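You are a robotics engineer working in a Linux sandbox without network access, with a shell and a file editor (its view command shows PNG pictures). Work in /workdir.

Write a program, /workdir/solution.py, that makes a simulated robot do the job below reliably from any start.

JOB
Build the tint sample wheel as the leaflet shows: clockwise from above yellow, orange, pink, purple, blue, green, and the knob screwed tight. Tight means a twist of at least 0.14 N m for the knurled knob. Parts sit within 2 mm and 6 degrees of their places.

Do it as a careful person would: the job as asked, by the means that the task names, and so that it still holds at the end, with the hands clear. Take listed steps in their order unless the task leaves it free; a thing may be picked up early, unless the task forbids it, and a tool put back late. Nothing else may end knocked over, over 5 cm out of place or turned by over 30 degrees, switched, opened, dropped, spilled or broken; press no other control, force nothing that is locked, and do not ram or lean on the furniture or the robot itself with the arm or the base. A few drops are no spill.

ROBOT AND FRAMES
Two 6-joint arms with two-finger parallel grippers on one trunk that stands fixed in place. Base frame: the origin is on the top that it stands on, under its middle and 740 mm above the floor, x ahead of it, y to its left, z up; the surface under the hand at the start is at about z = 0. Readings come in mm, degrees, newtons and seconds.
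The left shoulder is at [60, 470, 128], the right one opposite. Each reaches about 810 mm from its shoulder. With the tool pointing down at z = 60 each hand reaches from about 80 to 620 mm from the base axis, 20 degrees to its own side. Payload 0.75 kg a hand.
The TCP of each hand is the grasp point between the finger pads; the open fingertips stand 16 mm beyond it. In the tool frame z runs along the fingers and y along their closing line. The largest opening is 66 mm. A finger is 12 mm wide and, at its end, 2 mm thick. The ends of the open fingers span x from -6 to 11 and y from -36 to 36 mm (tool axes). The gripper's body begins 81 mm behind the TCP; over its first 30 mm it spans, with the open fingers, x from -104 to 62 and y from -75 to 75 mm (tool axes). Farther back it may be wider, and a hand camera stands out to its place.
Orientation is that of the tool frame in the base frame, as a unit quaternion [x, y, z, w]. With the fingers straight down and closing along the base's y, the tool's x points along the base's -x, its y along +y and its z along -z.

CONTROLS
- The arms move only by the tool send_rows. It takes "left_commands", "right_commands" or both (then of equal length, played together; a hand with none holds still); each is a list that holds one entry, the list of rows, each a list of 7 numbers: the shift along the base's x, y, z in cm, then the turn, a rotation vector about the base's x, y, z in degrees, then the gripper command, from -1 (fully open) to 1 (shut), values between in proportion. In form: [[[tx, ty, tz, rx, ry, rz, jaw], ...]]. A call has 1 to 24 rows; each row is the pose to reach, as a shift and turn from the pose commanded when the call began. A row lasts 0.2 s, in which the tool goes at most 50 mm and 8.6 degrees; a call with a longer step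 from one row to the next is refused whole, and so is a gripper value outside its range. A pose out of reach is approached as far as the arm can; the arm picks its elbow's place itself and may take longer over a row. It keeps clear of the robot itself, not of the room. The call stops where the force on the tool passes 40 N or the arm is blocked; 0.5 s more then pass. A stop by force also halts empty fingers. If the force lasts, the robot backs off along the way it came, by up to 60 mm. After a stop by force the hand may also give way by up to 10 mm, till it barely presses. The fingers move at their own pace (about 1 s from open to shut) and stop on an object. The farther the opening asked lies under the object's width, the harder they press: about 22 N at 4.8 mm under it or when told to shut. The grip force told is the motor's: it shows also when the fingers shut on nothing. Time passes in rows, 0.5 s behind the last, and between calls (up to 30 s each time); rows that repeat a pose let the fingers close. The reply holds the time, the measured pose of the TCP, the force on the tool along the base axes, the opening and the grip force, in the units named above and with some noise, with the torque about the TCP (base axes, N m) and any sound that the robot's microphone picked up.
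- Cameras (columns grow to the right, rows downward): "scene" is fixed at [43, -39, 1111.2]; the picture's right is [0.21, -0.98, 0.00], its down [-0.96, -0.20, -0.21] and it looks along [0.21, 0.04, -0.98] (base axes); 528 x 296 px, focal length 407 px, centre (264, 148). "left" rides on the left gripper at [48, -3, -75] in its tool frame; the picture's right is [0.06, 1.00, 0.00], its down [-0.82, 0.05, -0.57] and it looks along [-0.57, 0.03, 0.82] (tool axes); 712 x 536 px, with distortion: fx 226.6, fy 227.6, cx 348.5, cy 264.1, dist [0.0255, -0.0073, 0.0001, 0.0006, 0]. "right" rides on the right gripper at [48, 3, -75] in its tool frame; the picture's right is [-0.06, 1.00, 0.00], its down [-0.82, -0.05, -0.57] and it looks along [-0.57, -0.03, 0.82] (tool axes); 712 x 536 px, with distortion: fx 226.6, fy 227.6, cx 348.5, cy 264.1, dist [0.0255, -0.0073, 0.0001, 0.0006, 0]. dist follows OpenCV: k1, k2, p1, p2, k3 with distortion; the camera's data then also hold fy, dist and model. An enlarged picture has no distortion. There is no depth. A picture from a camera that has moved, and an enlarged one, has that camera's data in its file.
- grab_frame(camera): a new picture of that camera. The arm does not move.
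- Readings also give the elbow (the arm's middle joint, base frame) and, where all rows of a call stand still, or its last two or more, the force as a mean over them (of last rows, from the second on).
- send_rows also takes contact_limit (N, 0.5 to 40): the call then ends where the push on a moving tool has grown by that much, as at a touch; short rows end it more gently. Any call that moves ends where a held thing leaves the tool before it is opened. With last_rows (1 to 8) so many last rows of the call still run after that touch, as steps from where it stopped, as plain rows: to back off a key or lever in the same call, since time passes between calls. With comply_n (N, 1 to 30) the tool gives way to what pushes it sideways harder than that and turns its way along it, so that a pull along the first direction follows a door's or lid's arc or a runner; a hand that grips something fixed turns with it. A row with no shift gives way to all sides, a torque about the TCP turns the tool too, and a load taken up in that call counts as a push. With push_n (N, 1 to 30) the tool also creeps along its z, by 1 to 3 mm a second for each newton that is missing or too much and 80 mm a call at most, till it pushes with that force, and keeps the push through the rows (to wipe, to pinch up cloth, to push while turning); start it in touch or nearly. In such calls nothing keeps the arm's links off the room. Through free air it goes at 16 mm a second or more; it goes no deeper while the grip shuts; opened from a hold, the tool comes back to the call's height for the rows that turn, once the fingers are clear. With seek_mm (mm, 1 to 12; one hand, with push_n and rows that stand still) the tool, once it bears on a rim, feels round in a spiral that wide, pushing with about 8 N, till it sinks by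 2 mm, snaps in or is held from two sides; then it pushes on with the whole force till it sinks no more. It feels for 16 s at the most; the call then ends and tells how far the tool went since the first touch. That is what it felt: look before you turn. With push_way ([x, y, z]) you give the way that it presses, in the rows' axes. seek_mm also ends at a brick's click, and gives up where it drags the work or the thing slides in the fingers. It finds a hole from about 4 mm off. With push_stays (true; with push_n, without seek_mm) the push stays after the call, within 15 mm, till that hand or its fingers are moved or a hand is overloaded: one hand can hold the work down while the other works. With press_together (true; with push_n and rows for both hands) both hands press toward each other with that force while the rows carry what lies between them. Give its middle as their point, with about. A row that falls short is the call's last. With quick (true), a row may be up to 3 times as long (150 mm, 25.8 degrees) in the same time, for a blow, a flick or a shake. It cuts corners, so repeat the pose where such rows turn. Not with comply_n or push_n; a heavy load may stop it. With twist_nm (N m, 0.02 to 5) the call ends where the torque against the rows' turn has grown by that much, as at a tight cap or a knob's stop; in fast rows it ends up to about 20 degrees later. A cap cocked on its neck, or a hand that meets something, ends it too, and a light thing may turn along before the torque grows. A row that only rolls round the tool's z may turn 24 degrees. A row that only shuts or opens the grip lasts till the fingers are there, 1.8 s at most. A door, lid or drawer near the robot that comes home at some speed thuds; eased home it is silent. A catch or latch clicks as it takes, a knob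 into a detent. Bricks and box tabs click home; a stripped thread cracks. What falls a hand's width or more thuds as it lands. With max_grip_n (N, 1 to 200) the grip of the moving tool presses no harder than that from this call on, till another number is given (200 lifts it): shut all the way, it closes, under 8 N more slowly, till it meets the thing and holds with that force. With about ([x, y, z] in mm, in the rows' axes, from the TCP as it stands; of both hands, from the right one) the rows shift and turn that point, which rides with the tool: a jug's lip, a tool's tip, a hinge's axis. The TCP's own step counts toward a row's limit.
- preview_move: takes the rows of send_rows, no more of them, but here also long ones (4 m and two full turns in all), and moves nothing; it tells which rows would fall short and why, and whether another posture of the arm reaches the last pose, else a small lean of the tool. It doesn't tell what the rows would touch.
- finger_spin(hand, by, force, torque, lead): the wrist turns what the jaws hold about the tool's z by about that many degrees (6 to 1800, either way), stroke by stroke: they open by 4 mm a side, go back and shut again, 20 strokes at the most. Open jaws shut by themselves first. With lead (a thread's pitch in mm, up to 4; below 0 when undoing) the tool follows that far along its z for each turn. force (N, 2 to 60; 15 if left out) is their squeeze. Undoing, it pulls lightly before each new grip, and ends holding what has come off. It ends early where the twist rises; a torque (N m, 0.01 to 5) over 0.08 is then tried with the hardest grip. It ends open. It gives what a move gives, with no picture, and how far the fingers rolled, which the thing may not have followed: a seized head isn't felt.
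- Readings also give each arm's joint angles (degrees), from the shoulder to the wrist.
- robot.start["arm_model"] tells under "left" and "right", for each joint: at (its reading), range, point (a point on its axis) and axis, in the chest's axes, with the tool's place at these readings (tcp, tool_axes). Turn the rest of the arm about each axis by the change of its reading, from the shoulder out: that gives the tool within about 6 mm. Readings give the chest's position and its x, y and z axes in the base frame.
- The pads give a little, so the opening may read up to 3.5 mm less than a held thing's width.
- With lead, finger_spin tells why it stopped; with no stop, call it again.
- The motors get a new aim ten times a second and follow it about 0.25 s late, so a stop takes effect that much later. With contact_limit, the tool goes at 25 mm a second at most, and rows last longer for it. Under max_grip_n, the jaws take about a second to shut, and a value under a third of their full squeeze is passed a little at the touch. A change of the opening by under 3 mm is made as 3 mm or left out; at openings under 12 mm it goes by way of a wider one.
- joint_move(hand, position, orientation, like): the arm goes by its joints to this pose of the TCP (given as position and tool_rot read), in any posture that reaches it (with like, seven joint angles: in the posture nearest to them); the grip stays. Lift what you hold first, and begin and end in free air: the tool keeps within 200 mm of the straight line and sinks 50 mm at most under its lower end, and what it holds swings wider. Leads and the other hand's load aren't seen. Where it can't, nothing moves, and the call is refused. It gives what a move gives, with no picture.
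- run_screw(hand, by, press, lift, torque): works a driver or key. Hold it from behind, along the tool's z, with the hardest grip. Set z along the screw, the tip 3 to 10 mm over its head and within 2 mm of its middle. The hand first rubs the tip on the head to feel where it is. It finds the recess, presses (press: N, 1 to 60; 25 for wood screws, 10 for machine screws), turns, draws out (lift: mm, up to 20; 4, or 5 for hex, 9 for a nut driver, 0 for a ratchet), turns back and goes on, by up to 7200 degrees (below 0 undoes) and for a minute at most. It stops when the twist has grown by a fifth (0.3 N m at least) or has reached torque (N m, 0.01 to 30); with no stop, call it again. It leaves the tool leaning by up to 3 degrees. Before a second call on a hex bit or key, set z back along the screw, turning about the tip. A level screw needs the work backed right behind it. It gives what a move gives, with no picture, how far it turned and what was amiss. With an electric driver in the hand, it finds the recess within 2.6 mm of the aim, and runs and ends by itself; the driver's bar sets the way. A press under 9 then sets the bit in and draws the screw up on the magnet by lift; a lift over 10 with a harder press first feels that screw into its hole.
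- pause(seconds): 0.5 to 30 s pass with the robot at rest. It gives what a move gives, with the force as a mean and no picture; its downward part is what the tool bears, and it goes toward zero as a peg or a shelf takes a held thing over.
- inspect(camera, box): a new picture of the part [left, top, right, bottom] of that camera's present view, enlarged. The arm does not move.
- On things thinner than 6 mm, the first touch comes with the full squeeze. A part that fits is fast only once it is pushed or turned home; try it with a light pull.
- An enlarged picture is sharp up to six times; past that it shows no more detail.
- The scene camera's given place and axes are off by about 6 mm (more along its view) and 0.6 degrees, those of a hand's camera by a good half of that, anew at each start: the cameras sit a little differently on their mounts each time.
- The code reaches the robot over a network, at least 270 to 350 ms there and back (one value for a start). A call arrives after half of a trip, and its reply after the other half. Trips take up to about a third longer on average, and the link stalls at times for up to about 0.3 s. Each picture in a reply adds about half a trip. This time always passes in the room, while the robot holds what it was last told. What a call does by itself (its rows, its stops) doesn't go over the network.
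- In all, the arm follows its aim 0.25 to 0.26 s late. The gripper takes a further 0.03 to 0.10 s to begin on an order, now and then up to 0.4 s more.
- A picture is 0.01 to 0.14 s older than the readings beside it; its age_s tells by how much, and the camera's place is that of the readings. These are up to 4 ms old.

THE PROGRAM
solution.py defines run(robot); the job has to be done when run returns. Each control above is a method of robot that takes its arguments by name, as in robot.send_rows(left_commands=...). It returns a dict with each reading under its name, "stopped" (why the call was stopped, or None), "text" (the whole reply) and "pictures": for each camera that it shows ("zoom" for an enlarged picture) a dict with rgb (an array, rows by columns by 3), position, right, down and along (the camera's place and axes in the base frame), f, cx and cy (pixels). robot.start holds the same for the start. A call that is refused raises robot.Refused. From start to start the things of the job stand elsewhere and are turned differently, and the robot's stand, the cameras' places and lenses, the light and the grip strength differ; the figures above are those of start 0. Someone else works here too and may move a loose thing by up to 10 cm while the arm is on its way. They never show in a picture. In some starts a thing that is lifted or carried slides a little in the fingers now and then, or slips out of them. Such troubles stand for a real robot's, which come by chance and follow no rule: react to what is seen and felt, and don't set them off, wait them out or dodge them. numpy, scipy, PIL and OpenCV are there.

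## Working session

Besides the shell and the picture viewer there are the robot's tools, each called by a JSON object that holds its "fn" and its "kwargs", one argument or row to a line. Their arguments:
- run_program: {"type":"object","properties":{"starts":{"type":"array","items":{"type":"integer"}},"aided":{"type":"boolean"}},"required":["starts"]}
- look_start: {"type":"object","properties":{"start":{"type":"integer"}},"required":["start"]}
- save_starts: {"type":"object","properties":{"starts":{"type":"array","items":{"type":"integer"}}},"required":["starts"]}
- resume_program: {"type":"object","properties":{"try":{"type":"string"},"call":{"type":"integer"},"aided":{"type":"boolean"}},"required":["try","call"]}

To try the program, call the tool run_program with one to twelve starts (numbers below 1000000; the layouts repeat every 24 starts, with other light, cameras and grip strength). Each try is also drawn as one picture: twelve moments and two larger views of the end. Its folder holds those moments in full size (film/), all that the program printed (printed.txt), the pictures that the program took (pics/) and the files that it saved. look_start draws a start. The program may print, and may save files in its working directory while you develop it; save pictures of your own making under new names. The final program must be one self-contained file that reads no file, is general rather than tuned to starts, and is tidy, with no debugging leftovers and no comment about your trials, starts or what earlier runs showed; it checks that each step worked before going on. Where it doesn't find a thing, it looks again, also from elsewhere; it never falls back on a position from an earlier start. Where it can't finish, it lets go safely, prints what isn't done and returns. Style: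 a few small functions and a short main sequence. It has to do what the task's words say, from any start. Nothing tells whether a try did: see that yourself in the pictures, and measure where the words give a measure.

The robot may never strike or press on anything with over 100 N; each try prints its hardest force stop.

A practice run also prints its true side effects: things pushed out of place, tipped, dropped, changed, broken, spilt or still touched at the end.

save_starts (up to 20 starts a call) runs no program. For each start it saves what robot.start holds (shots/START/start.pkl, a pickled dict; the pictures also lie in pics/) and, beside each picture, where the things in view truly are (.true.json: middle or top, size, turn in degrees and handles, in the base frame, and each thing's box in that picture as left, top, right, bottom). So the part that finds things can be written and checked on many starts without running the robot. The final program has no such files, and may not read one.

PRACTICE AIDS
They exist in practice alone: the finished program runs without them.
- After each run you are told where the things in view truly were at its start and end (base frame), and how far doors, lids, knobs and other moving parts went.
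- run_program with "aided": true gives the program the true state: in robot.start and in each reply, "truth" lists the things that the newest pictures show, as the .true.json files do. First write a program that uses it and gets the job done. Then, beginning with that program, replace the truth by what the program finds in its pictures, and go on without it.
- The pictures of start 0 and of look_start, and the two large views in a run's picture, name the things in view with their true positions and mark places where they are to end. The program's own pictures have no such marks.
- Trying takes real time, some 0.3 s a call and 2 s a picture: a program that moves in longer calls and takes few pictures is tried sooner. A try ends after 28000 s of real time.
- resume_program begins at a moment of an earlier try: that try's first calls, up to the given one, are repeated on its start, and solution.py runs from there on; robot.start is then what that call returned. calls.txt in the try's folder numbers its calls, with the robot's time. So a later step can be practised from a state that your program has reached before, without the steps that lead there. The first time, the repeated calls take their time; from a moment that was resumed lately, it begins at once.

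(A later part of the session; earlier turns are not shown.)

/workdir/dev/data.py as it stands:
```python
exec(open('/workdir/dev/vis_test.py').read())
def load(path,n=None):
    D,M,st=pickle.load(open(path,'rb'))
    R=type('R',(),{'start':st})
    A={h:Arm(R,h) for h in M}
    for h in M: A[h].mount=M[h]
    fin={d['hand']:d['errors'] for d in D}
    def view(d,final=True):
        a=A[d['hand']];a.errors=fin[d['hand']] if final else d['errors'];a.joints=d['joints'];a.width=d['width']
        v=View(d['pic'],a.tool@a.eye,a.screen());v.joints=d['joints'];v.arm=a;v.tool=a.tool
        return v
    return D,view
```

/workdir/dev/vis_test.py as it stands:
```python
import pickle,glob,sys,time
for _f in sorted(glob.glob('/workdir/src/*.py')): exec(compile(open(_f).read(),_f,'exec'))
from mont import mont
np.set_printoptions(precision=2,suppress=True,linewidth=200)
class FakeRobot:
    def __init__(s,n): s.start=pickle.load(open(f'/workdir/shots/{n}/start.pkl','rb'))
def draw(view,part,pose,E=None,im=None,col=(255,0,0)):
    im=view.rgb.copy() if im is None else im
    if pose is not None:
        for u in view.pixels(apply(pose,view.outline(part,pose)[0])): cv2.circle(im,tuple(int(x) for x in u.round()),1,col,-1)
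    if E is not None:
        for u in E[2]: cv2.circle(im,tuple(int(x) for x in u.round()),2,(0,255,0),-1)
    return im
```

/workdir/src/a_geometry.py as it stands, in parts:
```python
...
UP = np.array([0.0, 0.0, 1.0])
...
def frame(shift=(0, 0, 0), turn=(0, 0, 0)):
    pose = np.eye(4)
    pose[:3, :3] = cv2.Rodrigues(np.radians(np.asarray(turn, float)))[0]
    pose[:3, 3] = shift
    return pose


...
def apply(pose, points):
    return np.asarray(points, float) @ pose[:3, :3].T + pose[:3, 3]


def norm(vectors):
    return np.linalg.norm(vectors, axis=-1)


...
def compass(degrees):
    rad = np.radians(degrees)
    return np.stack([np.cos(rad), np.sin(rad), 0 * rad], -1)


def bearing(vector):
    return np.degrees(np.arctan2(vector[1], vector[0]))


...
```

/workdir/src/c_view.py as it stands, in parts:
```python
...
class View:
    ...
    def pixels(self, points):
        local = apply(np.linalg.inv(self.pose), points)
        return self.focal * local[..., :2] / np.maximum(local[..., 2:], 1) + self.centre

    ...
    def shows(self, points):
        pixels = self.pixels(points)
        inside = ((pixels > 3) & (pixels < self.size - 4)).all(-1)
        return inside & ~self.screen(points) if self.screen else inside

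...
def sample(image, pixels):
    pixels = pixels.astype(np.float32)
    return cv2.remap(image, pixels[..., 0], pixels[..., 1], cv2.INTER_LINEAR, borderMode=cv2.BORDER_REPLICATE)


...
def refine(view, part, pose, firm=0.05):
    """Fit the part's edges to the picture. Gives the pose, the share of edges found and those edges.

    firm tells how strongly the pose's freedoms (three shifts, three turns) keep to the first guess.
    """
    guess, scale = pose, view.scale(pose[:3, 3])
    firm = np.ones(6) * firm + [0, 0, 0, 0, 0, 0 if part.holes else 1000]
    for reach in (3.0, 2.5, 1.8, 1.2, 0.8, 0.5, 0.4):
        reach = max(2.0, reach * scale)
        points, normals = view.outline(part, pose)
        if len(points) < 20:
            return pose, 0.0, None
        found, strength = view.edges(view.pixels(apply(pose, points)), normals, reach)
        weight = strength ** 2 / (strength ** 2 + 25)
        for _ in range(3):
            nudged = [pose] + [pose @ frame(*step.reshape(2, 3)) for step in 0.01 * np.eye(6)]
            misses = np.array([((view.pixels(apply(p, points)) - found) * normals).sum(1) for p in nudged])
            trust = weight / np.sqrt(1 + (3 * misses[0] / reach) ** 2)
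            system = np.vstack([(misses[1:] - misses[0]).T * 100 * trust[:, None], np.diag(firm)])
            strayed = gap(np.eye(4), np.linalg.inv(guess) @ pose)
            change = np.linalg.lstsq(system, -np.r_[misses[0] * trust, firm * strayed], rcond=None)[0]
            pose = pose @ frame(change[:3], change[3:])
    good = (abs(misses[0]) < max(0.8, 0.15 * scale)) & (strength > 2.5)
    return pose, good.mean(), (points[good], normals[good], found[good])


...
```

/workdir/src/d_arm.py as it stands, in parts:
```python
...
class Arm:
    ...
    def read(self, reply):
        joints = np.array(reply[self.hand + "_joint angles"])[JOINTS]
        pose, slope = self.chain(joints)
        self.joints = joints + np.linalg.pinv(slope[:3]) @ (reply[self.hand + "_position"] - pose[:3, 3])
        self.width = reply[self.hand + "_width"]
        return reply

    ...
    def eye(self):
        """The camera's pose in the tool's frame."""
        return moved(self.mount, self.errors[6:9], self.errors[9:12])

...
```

View /tmp/a.png

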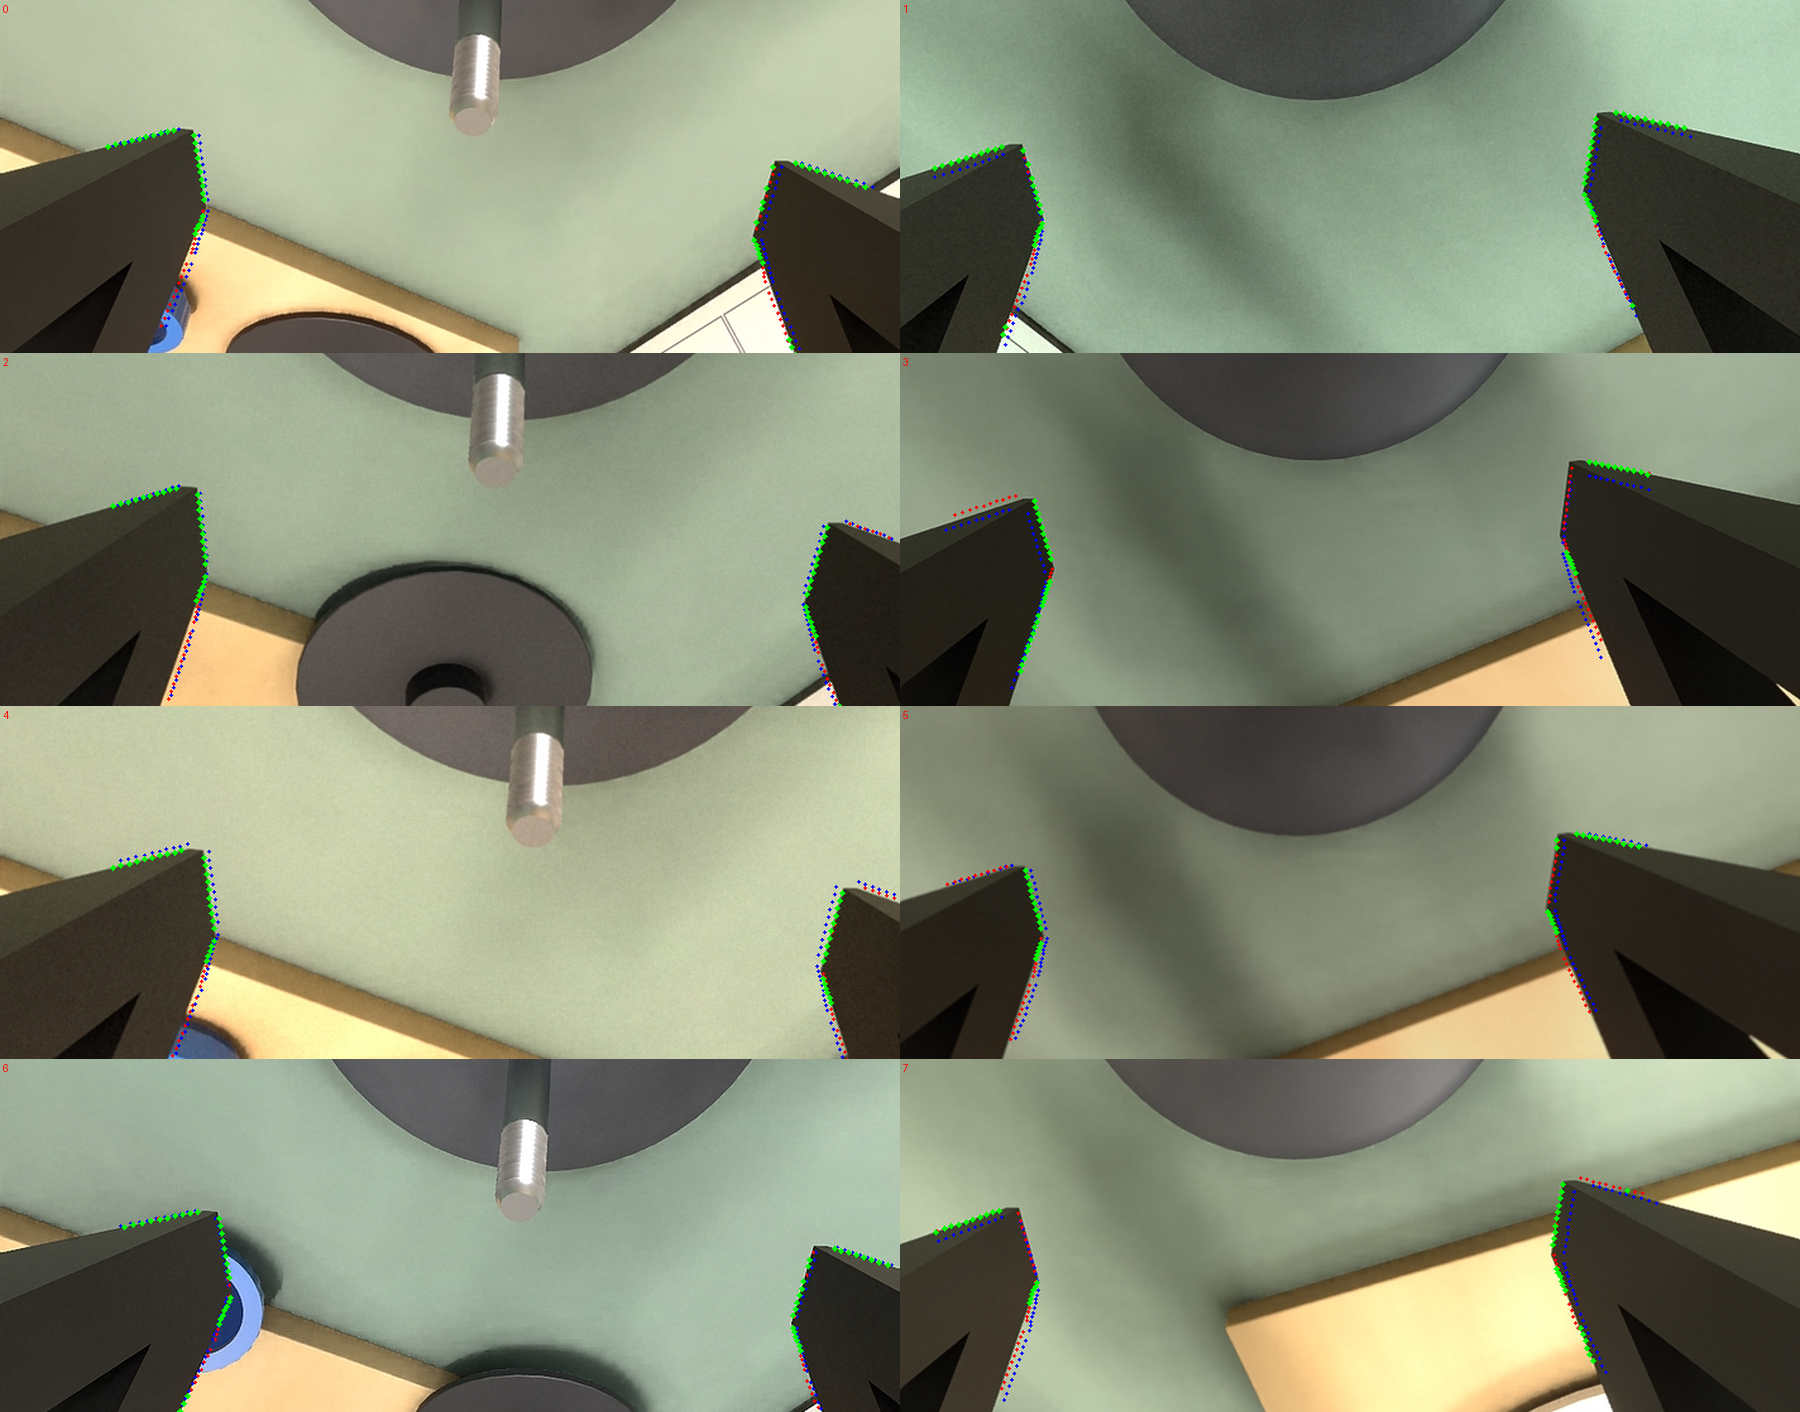

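```bash
cd /workdir && cat > src/b_parts.py <<'EOF'
# ---------------------------------------------------------------- the parts

class Part:
    """A round part: a stack of cylinders (radius, from, to) along z, its underside at z = 0.

    It is gripped by its top cylinder, the fingertips reaching down to z = floor. On the stand its
    underside is at the height seat. pose is where it was last seen.
    """

    def __init__(self, name, tiers, bore, floor=None, seat=None, hue=None, holes=()):
        self.name, self.tiers, self.floor, self.seat, self.hue, self.holes = name, tiers, floor, seat, hue, holes
        self.radius = max(tier[0] for tier in tiers)
        self.width, self.height = 2 * tiers[-1][0], tiers[-1][2]
        self.rims = [(0, 0, z, r) for r, *ends in tiers for z in ends] + list(holes)
        self.rims += [(0, 0, self.height, bore)] * (bore > 0)
        self.pose, self.fitted = None, False

    def middle(self, pose=None):
        return apply(self.pose if pose is None else pose, [0, 0, min(self.height / 2, 11)])

    def lowest(self, pose):
        """The height of its lowest point."""
        return min(apply(pose, rim[:3])[2] - rim[3] * norm(pose[:2, 2]) for rim in self.rims)

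    def covers(self, eye, points):
        """Which points the part hides from the eye; all in the part's frame."""
        ray = eye - points
        rise = np.where(abs(ray[:, 2]) < 1e-6, 1e-6, ray[:, 2])
        nearest = -(points[:, :2] * ray[:, :2]).sum(1) / ((ray[:, :2] ** 2).sum(1) + 1e-9)
        hidden = np.zeros(len(points), bool)
        for radius, low, high in self.tiers:
            ends = (np.array([[low + 0.03], [high - 0.03]]) - points[:, 2]) / rise
            enter, leave = np.maximum(ends.min(0), 0), np.minimum(ends.max(0), 1)
            closest = points + ray * np.clip(nearest, enter, leave)[:, None]
            hidden |= (enter < leave) & (norm(closest[:, :2]) < radius - 0.03)
        return hidden

    def outline(self, eye):
        """Points on the edges seen from the eye, and the edges' directions there."""
        points, ways = [], []
        for *centre, radius in self.rims:
            around = np.linspace(0, 360, int(12 + 2.5 * radius), endpoint=False)
            points.append(centre + radius * compass(around))
            ways.append(compass(around + 90))
        for radius, low, high in self.tiers:
            if norm(eye[:2]) > 2 * radius:
                spread = np.degrees(np.arccos(radius / norm(eye[:2])))
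                heights = np.arange(low + 2, high - 1, 2.5 * norm(eye) / norm(eye[:2]))
                for side in (-spread, spread):
                    points.append(radius * compass(bearing(eye) + side) + heights[:, None] * UP)
                    ways.append(np.tile(UP, (len(heights), 1)))
        points, ways = np.vstack(points), np.vstack(ways)
        seen = ~self.covers(eye, points)
        return points[seen], ways[seen]


class Fingertips:
    """The edges at the ends of the open fingers, in the tool's frame."""
    holes = ()
    EDGES = np.array([[(-2, 33.2, 15.5), (8, 33.2, 15.5)], [(-2, 33.2, 15.5), (-4.2, 33.2, 8)],
                      [(7.9, 34.7, 15.8), (11, 38.3, 3)]])

    def outline(self, eye):
        starts, ends = np.vstack([self.EDGES, self.EDGES * [1, -1, 1]]).swapaxes(0, 1)
        return np.linspace(starts, ends, 12)[1:-1].reshape(-1, 3), np.tile(ends - starts, (10, 1))


POST_TOP = 90
HOLES = 64 * compass(np.arange(0, -360, -60))  # clockwise from above
FOOT = Part("foot", [(55, 0, 10), (4, 10, 88)], 0, seat=0)
SLEEVE = Part("spacer sleeve", [(11.9, 0, 22)], 5.4, floor=7, seat=10)
WHEEL = Part("lens wheel", [(91.9, 0.9, 5), (14.9, 5, 17.7)], 4.3, floor=7, seat=32,
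             holes=[(x, y, 5, 18.9) for x, y, _ in HOLES])
LENSES = [Part(colour + " lens", [(17.6, 0, 5), (21.25, 5, 17)], 15.3, floor=7.5, seat=32, hue=hue)
          for colour, hue in dict(yellow=46, orange=20, pink=345, purple=272, blue=218, green=130).items()]
KEEPER = Part("keeper disc", [(47.75, 0.2, 3.1), (13, 3.1, 15.9)], 4.4, floor=5.5, seat=50)
WASHER = Part("nylon washer", [(10.95, 0.2, 4.9)], 5.25, floor=0.8, seat=66)
KNOB = Part("knurled knob", [(8.5, 0, 5), (13.75, 5, 15)], 4.3, floor=4, seat=71)
PARTS = [FOOT, SLEEVE, WHEEL, *LENSES, KEEPER, WASHER, KNOB]
EOF
python3 - <<'EOF'
s=open('/workdir/src/c_view.py').read()
s=s.replace("max(0.8, 0.15 * scale)","max(0.9, 0.27 * scale)")
open('/workdir/src/c_view.py','w').write(s)
EOF
cat > /tmp/t.py <<'EOF'
exec(open('dev/data.py').read())
# colour statistics at true places in overview pictures
for s in(0,1,3):
    D,view=load(f'runs/013_start{s}/d.pkl')
    for d in D:
        if d['tag']!='over':continue
        v=view(d)
        for n,t in d['truth'].items():
            if 'board' in n or 'leaflet' in n or 'tape' in n: continue
            c=np.array(t['centre'],float);c[2]=t['foot_top_z'][1] if t['size'][2]<50 else 10
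            P=c+np.vstack([t['size'][0]/2*k*compass(np.arange(0,360,20)) for k in(.3,.5,.7)])
            if not v.shows(P).all():continue
            rgb=sample(v.rgb,v.pixels(P)[None])[0].astype(float)
            w=np.ptp(rgb,axis=1)**2;m=(rgb*w[:,None]).sum(0)/w.sum()
            hsv=cv2.cvtColor(np.float32([[m,np.median(rgb,0)]]),cv2.COLOR_RGB2HSV)[0]
            print(s,n,hsv[0],hsv[1],np.median(v.rgb[:200].reshape(-1,3),0))
EOF
python3 /tmp/t.py | sort -k2,3 -s
```

```text
0 blue sample lens [221.56   0.56 130.06] [224.38   0.68 108.  ] [168. 189. 149.]
0 blue sample lens [216.42   0.56 188.29] [226.15   0.44 118.  ] [152. 177. 152.]
1 blue sample lens [219.81   0.63 115.7 ] [222.35   0.72  83.  ] [119. 128. 107.]
3 blue sample lens [213.84   0.58 161.4 ] [173.57   0.27 153.5 ] [153. 163. 138.]
0 green sample lens [126.45   0.54 105.7 ] [121.33   0.6   75.  ] [152. 177. 152.]
1 green sample lens [127.32   0.55 113.26] [123.43   0.65  54.  ] [119. 128. 107.]
3 green sample lens [109.9    0.3  178.77] [ 75.56   0.06 244.5 ] [153. 163. 138.]
0 keeper disc [63.55  0.07 93.68] [65.45  0.06 93.5 ] [168. 189. 149.]
0 keeper disc [42.26  0.1  78.67] [42.86  0.08 85.  ] [152. 177. 152.]
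1 keeper disc [ 90.06   0.13 137.03] [20.    0.06 81.  ] [157. 165. 125.]
3 keeper disc [ 39.72   0.14 123.99] [ 34.29   0.12 117.  ] [185. 190. 147.]
0 knurled knob [ 52.59   0.18 145.33] [ 66.49   0.1  184.  ] [168. 189. 149.]
0 knurled knob [ 49.13   0.18 190.4 ] [ 58.67   0.11 200.5 ] [152. 177. 152.]
1 knurled knob [ 37.31   0.2  144.06] [ 38.4    0.15 168.  ] [157. 165. 125.]
1 knurled knob [ 39.64   0.16 139.65] [ 40.     0.15 154.5 ] [119. 128. 107.]
3 knurled knob [ 48.92   0.18 134.02] [ 58.54   0.18 112.5 ] [185. 190. 147.]
3 knurled knob [ 78.23   0.16 146.84] [ 75.     0.15 143.  ] [153. 163. 138.]
0 lens wheel [ 36.61   0.38 226.29] [  0.    0.  254.5] [184. 195. 167.]
0 lens wheel [ 32.57   0.39 212.15] [ 49.09   0.11 254.  ] [191. 200. 161.]
1 lens wheel [ 34.68   0.33 198.03] [ 38.     0.12 253.  ] [171. 184. 156.]
3 lens wheel [ 35.8    0.36 218.3 ] [  0.   0. 254.] [159. 177. 157.]
3 lens wheel [ 34.86   0.35 182.84] [180.     0.01 253.  ] [150. 165. 146.]
0 nylon washer [ 46.86   0.23 171.98] [ 83.72   0.09 236.5 ] [168. 189. 149.]
0 nylon washer [ 51.31   0.17 200.79] [105.88   0.03 245.5 ] [152. 177. 152.]
1 nylon washer [ 35.87   0.26 179.06] [ 42.71   0.12 253.5 ] [157. 165. 125.]
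1 nylon washer [ 38.56   0.22 179.99] [ 49.66   0.12 236.5 ] [119. 128. 107.]
3 nylon washer [ 35.54   0.4  237.32] [ 35.94   0.38 250.  ] [185. 190. 147.]
3 nylon washer [ 36.87   0.39 247.89] [ 33.77   0.3  254.  ] [153. 163. 138.]
0 orange sample lens [ 21.99   0.87 163.9 ] [ 20.75   0.92 160.5 ] [152. 177. 152.]
1 orange sample lens [ 19.21   0.66 150.39] [ 18.06   0.22 230.  ] [119. 128. 107.]
3 orange sample lens [ 22.82   0.78 184.52] [ 17.58   0.74 145.5 ] [153. 163. 138.]
0 pink sample lens [347.74   0.46 155.6 ] [349.66   0.5  146.  ] [168. 189. 149.]
0 pink sample lens [347.14   0.48 156.58] [348.61   0.53 150.  ] [152. 177. 152.]
1 pink sample lens [350.69   0.46 154.4 ] [ 39.38   0.15 108.5 ] [119. 128. 107.]
3 pink sample lens [353.07   0.42 190.14] [352.24   0.52 164.  ] [185. 190. 147.]
3 pink sample lens [351.88   0.46 181.49] [349.16   0.58 144.  ] [153. 163. 138.]
0 purple sample lens [265.36   0.46 133.12] [264.47   0.4   96.  ] [152. 177. 152.]
1 purple sample lens [270.72   0.62  77.71] [269.3    0.68  63.  ] [119. 128. 107.]
3 purple sample lens [272.94   0.52 113.13] [270.61   0.6   81.  ] [153. 163. 138.]
0 spacer sleeve [ 56.72   0.12 151.33] [ 30.     0.13 138.  ] [184. 195. 167.]
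1 spacer sleeve [36.31  0.13 73.75] [33.75  0.1  77.  ] [149. 160. 137.]
3 spacer sleeve [43.07  0.06 99.17] [ 30.     0.05 129.  ] [159. 177. 157.]
3 wheel foot [ 32.9    0.08 125.97] [ 30.     0.04 116.  ] [153. 163. 138.]
0 yellow sample lens [ 46.27   0.92 160.13] [ 45.19   0.98 157.  ] [168. 189. 149.]
0 yellow sample lens [ 46.85   0.73 173.23] [ 43.51   0.79 165.  ] [152. 177. 152.]
1 yellow sample lens [ 42.96   0.88 155.52] [ 41.44   0.97 143.  ] [157. 165. 125.]
1 yellow sample lens [ 43.73   0.8  157.85] [ 40.73   0.84 130.  ] [119. 128. 107.]
3 yellow sample lens [ 45.84   0.75 188.02] [ 40.59   0.85 160.  ] [153. 163. 138.]
```

```bash
cd /workdir && ls . src dev runs && cat build.py && cat src/a_geometry.py src/b_parts.py
```

```text
.:
build.py
dev
mont.py
pics
runs
shots
solution.py
src
start0

dev:
base0.py
data.py
e1.py
e2.py
e3.py
e4.py
e5.py
e6.py
fit0.py
vis_test.py
wheelposes.py

runs:
002_start0
003_start0
004_start0
004_start11
004_start2
005_start0
006_start0
007_start0
008_start0
009_start0
009_start1
009_start2
009_start3
010_start0
011_start0
012_start0
013_start0
013_start1
013_start2
013_start3

src:
a_geometry.py
b_parts.py
c_view.py
d_arm.py
e_calibrate.py
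import sys,glob
src=''.join(open(f).read().rstrip('\n')+'\n\n\n' for f in sorted(glob.glob('/workdir/src/*.py'))).rstrip('\n')+'\n'
for f in sys.argv[1:]: src+='\n\n'+open(f).read()
open('/workdir/solution.py','w').write(src)
compile(src,'solution.py','exec')
print(len(src.splitlines()),'lines')
import cv2
import numpy as np
from numpy.linalg import inv
from scipy.optimize import least_squares
from scipy.spatial.transform import Rotation

UP = np.array([0.0, 0.0, 1.0])


class Trouble(Exception):
    """A step did not work out."""


# ---------------------------------------------------------------- geometry
# A pose is a 4 x 4 matrix; lengths are in mm and angles in degrees.

def frame(shift=(0, 0, 0), turn=(0, 0, 0)):
    pose = np.eye(4)
    pose[:3, :3] = cv2.Rodrigues(np.radians(np.asarray(turn, float)))[0]
    pose[:3, 3] = shift
    return pose


def from_axes(origin, axes):
    return frame(origin, Rotation.from_matrix(np.transpose(axes)).as_rotvec(degrees=True))


def gap(start, end):
    """Shift and turn from one pose to another, along the base axes."""
    turn = cv2.Rodrigues(end[:3, :3] @ start[:3, :3].T)[0].ravel()
    return np.concatenate([end[:3, 3] - start[:3, 3], np.degrees(turn)])


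def moved(pose, shift=(0, 0, 0), turn=(0, 0, 0)):
    """The pose shifted along the base axes and turned about its own origin."""
    return at(frame(turn=turn) @ pose, pose[:3, 3] + shift)


def at(pose, point):
    pose = pose.copy()
    pose[:3, 3] = point
    return pose


def apply(pose, points):
    return np.asarray(points, float) @ pose[:3, :3].T + pose[:3, 3]


def norm(vectors):
    return np.linalg.norm(vectors, axis=-1)


def angle(a, b):
    return np.degrees(np.arctan2(norm(np.cross(a, b)), np.dot(a, b)))


def swing(a, b):
    """The shortest turn that takes direction a to direction b."""
    axis = np.cross(a, b)
    return axis / max(norm(axis), 1e-9) * angle(a, b)


def compass(degrees):
    rad = np.radians(degrees)
    return np.stack([np.cos(rad), np.sin(rad), 0 * rad], -1)


def bearing(vector):
    return np.degrees(np.arctan2(vector[1], vector[0]))


def pointing(point, yaw, lean=0):
    """Fingers down at a point, the camera looking towards yaw, the fingers leaning that way."""
    return frame(point, (0, 0, yaw)) @ frame(turn=(0, 180 - lean, 0))


# ---------------------------------------------------------------- the parts

class Part:
    """A round part: a stack of cylinders (radius, from, to) along z, its underside at z = 0.

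    It is gripped by its top cylinder, the fingertips reaching down to z = floor. On the stand its
    underside is at the height seat. pose is where it was last seen.
    """

    def __init__(self, name, tiers, bore, floor=None, seat=None, hue=None, holes=()):
        self.name, self.tiers, self.floor, self.seat, self.hue, self.holes = name, tiers, floor, seat, hue, holes
        self.radius = max(tier[0] for tier in tiers)
        self.width, self.height = 2 * tiers[-1][0], tiers[-1][2]
        self.rims = [(0, 0, z, r) for r, *ends in tiers for z in ends] + list(holes)
        self.rims += [(0, 0, self.height, bore)] * (bore > 0)
        self.pose, self.fitted = None, False

    def middle(self, pose=None):
        return apply(self.pose if pose is None else pose, [0, 0, min(self.height / 2, 11)])

    def lowest(self, pose):
        """The height of its lowest point."""
        return min(apply(pose, rim[:3])[2] - rim[3] * norm(pose[:2, 2]) for rim in self.rims)

    def covers(self, eye, points):
        """Which points the part hides from the eye; all in the part's frame."""
        ray = eye - points
        rise = np.where(abs(ray[:, 2]) < 1e-6, 1e-6, ray[:, 2])
        nearest = -(points[:, :2] * ray[:, :2]).sum(1) / ((ray[:, :2] ** 2).sum(1) + 1e-9)
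        hidden = np.zeros(len(points), bool)
        for radius, low, high in self.tiers:
            ends = (np.array([[low + 0.03], [high - 0.03]]) - points[:, 2]) / rise
            enter, leave = np.maximum(ends.min(0), 0), np.minimum(ends.max(0), 1)
            closest = points + ray * np.clip(nearest, enter, leave)[:, None]
            hidden |= (enter < leave) & (norm(closest[:, :2]) < radius - 0.03)
        return hidden

    def outline(self, eye):
        """Points on the edges seen from the eye, and the edges' directions there."""
        points, ways = [], []
        for *centre, radius in self.rims:
            around = np.linspace(0, 360, int(12 + 2.5 * radius), endpoint=False)
            points.append(centre + radius * compass(around))
            ways.append(compass(around + 90))
        for radius, low, high in self.tiers:
            if norm(eye[:2]) > 2 * radius:
                spread = np.degrees(np.arccos(radius / norm(eye[:2])))
                heights = np.arange(low + 2, high - 1, 2.5 * norm(eye) / norm(eye[:2]))
                for side in (-spread, spread):
                    points.append(radius * compass(bearing(eye) + side) + heights[:, None] * UP)
                    ways.append(np.tile(UP, (len(heights), 1)))
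        points, ways = np.vstack(points), np.vstack(ways)
        seen = ~self.covers(eye, points)
        return points[seen], ways[seen]


class Fingertips:
    """The edges at the ends of the open fingers, in the tool's frame."""
    holes = ()
    EDGES = np.array([[(-2, 33.2, 15.5), (8, 33.2, 15.5)], [(-2, 33.2, 15.5), (-4.2, 33.2, 8)],
                      [(7.9, 34.7, 15.8), (11, 38.3, 3)]])

    def outline(self, eye):
        starts, ends = np.vstack([self.EDGES, self.EDGES * [1, -1, 1]]).swapaxes(0, 1)
        return np.linspace(starts, ends, 12)[1:-1].reshape(-1, 3), np.tile(ends - starts, (10, 1))


POST_TOP = 90
HOLES = 64 * compass(np.arange(0, -360, -60))  # clockwise from above
FOOT = Part("foot", [(55, 0, 10), (4, 10, 88)], 0, seat=0)
SLEEVE = Part("spacer sleeve", [(11.9, 0, 22)], 5.4, floor=7, seat=10)
WHEEL = Part("lens wheel", [(91.9, 0.9, 5), (14.9, 5, 17.7)], 4.3, floor=7, seat=32,
             holes=[(x, y, 5, 18.9) for x, y, _ in HOLES])
LENSES = [Part(colour + " lens", [(17.6, 0, 5), (21.25, 5, 17)], 15.3, floor=7.5, seat=32, hue=hue)
          for colour, hue in dict(yellow=46, orange=20, pink=345, purple=272, blue=218, green=130).items()]
KEEPER = Part("keeper disc", [(47.75, 0.2, 3.1), (13, 3.1, 15.9)], 4.4, floor=5.5, seat=50)
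WASHER = Part("nylon washer", [(10.95, 0.2, 4.9)], 5.25, floor=0.8, seat=66)
KNOB = Part("knurled knob", [(8.5, 0, 5), (13.75, 5, 15)], 4.3, floor=4, seat=71)
PARTS = [FOOT, SLEEVE, WHEEL, *LENSES, KEEPER, WASHER, KNOB]
```

```bash
cd /workdir && cat src/c_view.py src/d_arm.py src/e_calibrate.py
```

```text
# ---------------------------------------------------------------- pictures

class View:
    """An enlarged hand-camera picture, with the camera's place in the room."""

    def __init__(self, picture, pose, screen=None):
        self.rgb, self.pose, self.screen = picture["rgb"], pose, screen
        self.focal = picture["f"]
        self.centre = np.array([picture["cx"], picture["cy"]]) - 0.5
        self.size = np.array(self.rgb.shape[1::-1])
        self.tone = cv2.GaussianBlur(np.sqrt(self.rgb.astype(np.float32) * 255 + 2000), (0, 0), 1.0)

    def pixels(self, points):
        local = apply(np.linalg.inv(self.pose), points)
        return self.focal * local[..., :2] / np.maximum(local[..., 2:], 1) + self.centre

    def scale(self, point):
        """Pixels to the millimetre at a point."""
        return self.focal / norm(point - self.pose[:3, 3])

    def shows(self, points):
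        pixels = self.pixels(points)
        inside = ((pixels > 3) & (pixels < self.size - 4)).all(-1)
        return inside & ~self.screen(points) if self.screen else inside

    def outline(self, part, pose):
        """The part's visible edge points (its own frame) and their normals in the picture."""
        points, ways = part.outline(apply(np.linalg.inv(pose), self.pose[:3, 3]))
        seen = self.shows(apply(pose, points))
        points, ways = points[seen], ways[seen]
        along = self.pixels(apply(pose, points + 0.01 * ways)) - self.pixels(apply(pose, points))
        return points, along[:, ::-1] * [1, -1] / (norm(along)[:, None] + 1e-12)

    def edges(self, pixels, normals, reach):
        """The best edge within reach of each pixel along its normal, and that edge's strength."""
        steps = np.arange(-np.ceil(reach) - 2, np.ceil(reach) + 2.1, 0.5)
        tones = sample(self.tone, pixels[:, None] + normals[:, None] * steps[:, None])
        slope = norm(tones[:, 2:] - tones[:, :-2])
        before, here, after = slope[:, :-2], slope[:, 1:-1], slope[:, 2:]
        merit = here ** 0.7 * ((here >= before) & (here > after)) * np.exp(-(steps[2:-2] / reach) ** 2)
        rows, best = np.arange(len(pixels)), merit.argmax(1)
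        a, b, c = before[rows, best], here[rows, best], after[rows, best]
        offset = steps[2:-2][best] + np.clip(0.25 * (a - c) / np.minimum(a - 2 * b + c, -1e-6), -0.5, 0.5)
        return pixels + normals * offset[:, None], b * (merit[rows, best] > 0)


def sample(image, pixels):
    pixels = pixels.astype(np.float32)
    return cv2.remap(image, pixels[..., 0], pixels[..., 1], cv2.INTER_LINEAR, borderMode=cv2.BORDER_REPLICATE)


def edge_field(view, shrink):
    """Directions of the sharp edges as doubled-angle vectors, in a shrunken picture."""
    dx, dy = (cv2.Sobel(view.tone, cv2.CV_32F, *way) / 8 for way in ((1, 0), (0, 1)))
    field = np.dstack([(dx * dx - dy * dy).sum(2), (2 * dx * dy).sum(2)])
    field /= (dx * dx + dy * dy).sum(2)[..., None] + 16
    field = cv2.resize(field, None, fx=shrink, fy=shrink, interpolation=cv2.INTER_AREA)
    return cv2.GaussianBlur(field, (0, 0), 1.0)


def sweep(view, part, guesses, reach):
    """Slide each guessed pose sideways within reach; give the best matches, best first."""
    step = max(1.0, reach / 14)
    shrink = min(1.0, 1.2 / step / view.scale(guesses[0][:3, 3]))
    field = edge_field(view, shrink)
    grid = np.mgrid[-reach:reach + 0.1:step, -reach:reach + 0.1:step, 0:1].reshape(3, -1).T
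    matches = []
    for guess in guesses:
        points, normals = view.outline(part, guess)
        if len(points) > 20:
            pixels = view.pixels(apply(guess, points) + grid[:, None])
            doubled = np.c_[normals[:, 0] ** 2 - normals[:, 1] ** 2, 2 * normals.prod(1)]
            score = (sample(field, (pixels + 0.5) * shrink - 0.5) * doubled).sum(2).mean(1)
            matches.append((score.max(), moved(guess, grid[score.argmax()])))
    return [pose for _, pose in sorted(matches, key=lambda match: -match[0])]


def refine(view, part, pose, firm=0.05):
    """Fit the part's edges to the picture. Gives the pose, the share of edges found and those edges.

    firm tells how strongly the pose's freedoms (three shifts, three turns) keep to the first guess.
    """
    guess, scale = pose, view.scale(pose[:3, 3])
    firm = np.ones(6) * firm + [0, 0, 0, 0, 0, 0 if part.holes else 1000]
    for reach in (3.0, 2.5, 1.8, 1.2, 0.8, 0.5, 0.4):
        reach = max(2.0, reach * scale)
        points, normals = view.outline(part, pose)
        if len(points) < 20:
            return pose, 0.0, None
        found, strength = view.edges(view.pixels(apply(pose, points)), normals, reach)
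        weight = strength ** 2 / (strength ** 2 + 25)
        for _ in range(3):
            nudged = [pose] + [pose @ frame(*step.reshape(2, 3)) for step in 0.01 * np.eye(6)]
            misses = np.array([((view.pixels(apply(p, points)) - found) * normals).sum(1) for p in nudged])
            trust = weight / np.sqrt(1 + (3 * misses[0] / reach) ** 2)
            system = np.vstack([(misses[1:] - misses[0]).T * 100 * trust[:, None], np.diag(firm)])
            strayed = gap(np.eye(4), np.linalg.inv(guess) @ pose)
            change = np.linalg.lstsq(system, -np.r_[misses[0] * trust, firm * strayed], rcond=None)[0]
            pose = pose @ frame(change[:3], change[3:])
    good = (abs(misses[0]) < max(0.9, 0.27 * scale)) & (strength > 2.5)
    return pose, good.mean(), (points[good], normals[good], found[good])


def locate(view, part, guesses, reach, **firmness):
    """The best fit of the part near any of the guessed poses."""
    fits = [refine(view, part, pose, **firmness) for pose in sweep(view, part, guesses, reach)[:4]]
    return max(fits, key=lambda fit: fit[1], default=(None, 0.0, None))
# ---------------------------------------------------------------- the arms

JOINTS = [0, 1, 3, 4, 5, 6]
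SLACK = np.array([0.3, 0.6, 0.3, 0.2, 0.15, 0.3])  # how far friction keeps each joint behind its aim


class Arm:
    """An arm with its hand and camera. Its poses are the readings put right by self.errors."""

    def __init__(self, robot, hand):
        self.robot, self.hand, self.side = robot, hand, 1 if hand == "left" else -1
        model, chest = robot.start["arm_model"][hand], np.array(robot.start["chest position"])
        self.zero, self.limits, self.axes, self.pivots = (
            np.array(model[key], float)[JOINTS] for key in ("at", "range", "axis", "point"))
        self.axes /= norm(self.axes)[:, None]
        self.pivots += chest
        self.shoulder = self.pivots[1]
        self.home = from_axes(model["tcp"] + chest, model["tool_axes"])
        self.errors = np.zeros(15)  # of the six joints, the camera's mount (6) and the stand (height, two tilts)
        self.lag, self.jaw, self.load = np.zeros(6), -1.0, None
        self.lean = 20 if hand == "left" else 0
        self.read(robot.start)
        self.lens = robot.start["pictures"][hand]
        self.mount = inv(self.chain(self.joints)[0]) @ camera_pose(self.lens)

    def read(self, reply):
        joints = np.array(reply[self.hand + "_joint angles"])[JOINTS]
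        pose, slope = self.chain(joints)
        self.joints = joints + np.linalg.pinv(slope[:3]) @ (reply[self.hand + "_position"] - pose[:3, 3])
        self.width = reply[self.hand + "_width"]
        return reply

    def chain(self, joints):
        """The pose that the motors would report at these joint angles, and its Jacobian."""
        pose, axes, pivots = np.eye(4), [], []
        for axis, pivot, turn in zip(self.axes, self.pivots, joints - self.zero):
            axes.append(pose[:3, :3] @ axis)
            pivots.append(apply(pose, pivot))
            link = frame(turn=axis * turn)
            pose = pose @ at(link, pivot - apply(link, pivot))
        pose = pose @ self.home
        return pose, np.hstack([np.radians(np.cross(axes, pose[:3, 3] - pivots)), axes]).T

    def solve(self, goal, joints):
        for _ in range(25):
            pose, slope = self.chain(joints)
            miss = gap(pose, goal)
            if abs(miss).max() < 0.005:
                break
            change = np.linalg.solve(slope.T @ slope + 0.002 * np.eye(6), slope.T @ miss)
            joints = joints + change / max(1, abs(change).max() / 25)
        return joints

    @property
    def stand(self):
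        return frame(self.shoulder + self.errors[12] * UP, [*self.errors[13:15], 0]) @ frame(-self.shoulder)

    @property
    def eye(self):
        """The camera's pose in the tool's frame."""
        return moved(self.mount, self.errors[6:9], self.errors[9:12])

    @property
    def tool(self):
        return self.tool_at(self.joints)

    def tool_at(self, joints):
        return self.stand @ self.chain(joints + self.errors[:6])[0]

    def joints_for(self, pose, near=None):
        """Joint angles for a pose, elbow up and wrist bent down unless others are near; None if out of reach."""
        goal = inv(self.stand) @ pose
        if near is None:
            way = bearing(apply(pose, [0, 0, -200]) - self.shoulder)
            roll = (bearing(pose[:3, 1]) - 90 - way + 180) % 360 - 180
            near = np.array([-self.side * way, 0, 95, 0, 80, self.side * roll])
        joints = self.solve(goal, near + self.errors[:6])
        if abs(gap(self.chain(joints)[0], goal)).max() < 0.05:
            return joints - self.errors[:6]

    def play(self, path, **options):
        """Move through a list of joint angles, making up for the friction where a joint turns back."""
        start, first, lag = self.chain(self.joints + self.lag)[0], self.joints, self.lag
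        rows = []
        for before, joints in zip([first, *path], path):
            way = np.sign(joints - before) * (abs(joints - before) > 0.004)
            lag = np.where(way != 0, way * np.maximum(way * lag, 0.5 * SLACK), lag)
            step = gap(start, self.chain(joints + lag)[0])
            rows.append([*(step[:3] / 10).tolist(), *step[3:].tolist(), self.jaw])
        reply = self.read(self.robot.send_rows(**{self.hand + "_commands": [rows]}, **options))
        slid = (abs(self.joints - first) > 0.15) & (np.sign(self.joints - first) == np.sign(lag))
        self.lag = np.where(slid, np.sign(lag) * SLACK, np.clip(lag + path[-1] - self.joints, -SLACK, SLACK))
        return reply

    def route(self, pose, pace):
        """Joint angles along a straight line to the pose, easing in and out."""
        start, first, last = self.tool, self.joints, self.joints_for(pose)
        if last is None:
            raise Trouble("a pose is out of reach")
        length = max(norm(gap(start, pose)[:3]) / pace, abs(last - first).max() / 6, norm(gap(start, pose)[3:]) / 6)
        for count in range(int(1.4 * length) + 1, 200, 3):
            path = []
            for share in 0.5 - 0.5 * np.cos(np.linspace(0, np.pi, count + 1)[1:]):
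                blend = first + share * (last - first)
                joints = self.joints_for(at(self.tool_at(blend), start[:3, 3] + share * gap(start, pose)[:3]), blend)
                path.append(blend if joints is None else joints)
            poses = [start] + [self.tool_at(joints) for joints in path]
            if all(norm(step[:3]) < 38 and norm(step[3:]) < 6.5 for step in map(gap, poses, poses[1:])):
                return path
        raise Trouble("there is no smooth way to a pose")

    def go(self, pose, pace=35):
        path = self.route(pose, pace)
        for leg in np.array_split(path + path[-1:], len(path) // 22 + 1):
            if self.play(leg)["stopped"]:
                raise Trouble("the arm met something")

    def nudge(self, pose):
        """A short move. The two stickiest joints rest where the others can do their share."""
        change = self.joints_for(pose, self.joints) - self.joints
        idle = change[:2] * (abs(change[:2]) < [0.35, 0.5])
        slope = self.chain(self.joints)[1][:3]
        change += np.r_[-idle, np.linalg.pinv(slope[:, 2:5], 0.05) @ slope[:, :2] @ idle, 0]
        return self.play([self.joints + change * share for share in (0.5, 1, 1)])

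    def open_to(self, width):
        self.jaw = float(np.clip(1 - width / 33, -1, 1))
        self.play([self.joints] * 2)

    def look(self, point, radius):
        """An enlarged picture of what lies within a radius of a point."""
        local = apply(inv(self.tool @ self.eye), point + radius * np.vstack([np.eye(3), -np.eye(3)]) * [1, 1, 0.5])
        size = np.array(self.lens["rgb"].shape[1::-1])
        pixels = self.lens["f"] * local[:, :2] / np.maximum(local[:, 2:], 20) + [self.lens["cx"], self.lens["cy"]]
        half = np.minimum(max((np.ptp(pixels, axis=0) / size).max() * 1.1, 1 / 6), 1) * size / 2
        middle = np.clip((pixels.min(0) + pixels.max(0)) / 2, half, size - half)
        box = [int(value) for value in (*(middle - half), *(middle + half))]
        picture = self.robot.inspect(camera=self.hand, box=box)["pictures"]["zoom"]
        joints = self.solve(camera_pose(picture) @ inv(self.mount), self.joints)
        view = View(picture, self.tool_at(joints) @ self.eye, self.screen())
        view.joints = joints
        return view

    def screen(self):
        """A test for points that the fingers hide from the camera as the hand stands now."""
        into_tool, eye, half = inv(self.tool), self.eye[:3, 3], self.width / 2

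        def hidden(points):
            ray = apply(into_tool, points) - eye
            share = (np.sign(ray[..., 1]) * half - eye[1]) / (ray[..., 1] + 1e-9)
            x, back = eye[0] + share * ray[..., 0], 17 - eye[2] - share * ray[..., 2]
            return (share < 1) & (back > 0) & (x < 10 + 0.42 * back) & (x > -4 - 0.3 * back)
        return hidden


def camera_pose(picture):
    return from_axes(picture["position"], [picture["right"], picture["down"], picture["along"]])


# ---------------------------------------------------------------- calibration

def vantage(point, distance, turned):
    """The tool pose, turned like the given one, that shows a point clear of the fingers."""
    return at(turned, point - turned[:3, :3] @ [48 - 0.1 * distance, 0, distance - 75])


def adjust(arm, sightings, fingers, foot):
    """Fit the arm's errors and the foot's place to all edges seen so far; give the place and the mean miss."""
    spread = np.r_[0.01, [2] * 5, [4] * 3, [0.5] * 3, 3, 0.6, 0.6, 30, 30]

    def misses(values):
        arm.errors, result = values[:15], []
        for view, (points, normals, found) in sightings + fingers:
            tool = arm.tool_at(view.joints)
            view.pose = tool @ arm.eye
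            points = points + foot + [*values[15:], 0] if len(result) < len(sightings) else apply(tool, points)
            result.append(((view.pixels(points) - found) * normals).sum(1) / view.scale(points[0]))
        return np.concatenate(result)

    values = least_squares(lambda values: np.r_[misses(values) / 0.3, 2 * values / spread], np.r_[arm.errors, 0, 0],
                           loss="soft_l1", x_scale=spread, ftol=1e-4).x
    return foot + [*values[15:], 0], abs(misses(values)).mean()


def calibrate(arm, foot):
    """Work out the arm's errors from pictures of the foot and of its own fingertips; give the foot's place."""
    way, sightings = bearing(foot - arm.shoulder), []
    for distance, aside, lean, roll, spin in [(250, 0, 0, 0, 0), (210, 45, 0, 0, 0), (210, 0, 0, 0, 60),
                                              (210, 0, 0, 15, 0), (210, 0, 20, 0, 0), (210, -45, 0, 0, 0),
                                              (210, 0, 0, -15, 0), (210, 0, 0, 0, -60), (210, 0, 0, 0, 0)]:
        turned = pointing(foot, way, arm.lean + lean) @ frame(turn=(roll, 0, 0)) @ frame(turn=(0, 0, spin))
        arm.go(vantage(foot + aside * compass(way + 90), distance, turned))
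        doubt = 12 if len(sightings) > 2 else 30
        view = arm.look(foot, 55 + doubt)
        guesses = [frame(foot + height * UP) for height in np.arange(-doubt / 2, doubt / 2 + 1, 3)]
        _, support, edges = locate(view, FOOT, guesses, doubt)
        if support > 0.6:
            sightings.append((view, edges))
            foot, _ = adjust(arm, sightings, [], foot)
    if len(sightings) < 7:
        raise Trouble("the foot was not seen often enough")
    view = arm.look(apply(arm.tool, [0, 0, 10]), 48)
    view.screen = None
    _, support, edges = refine(view, Fingers(), arm.tool, firm=[0.05] * 3 + [30] * 3)
    foot, miss = adjust(arm, sightings, [(view, edges)] if support > 0.5 else [], foot)
    if miss > 0.35:
        raise Trouble("the pictures of the foot disagree")
    return foot
```

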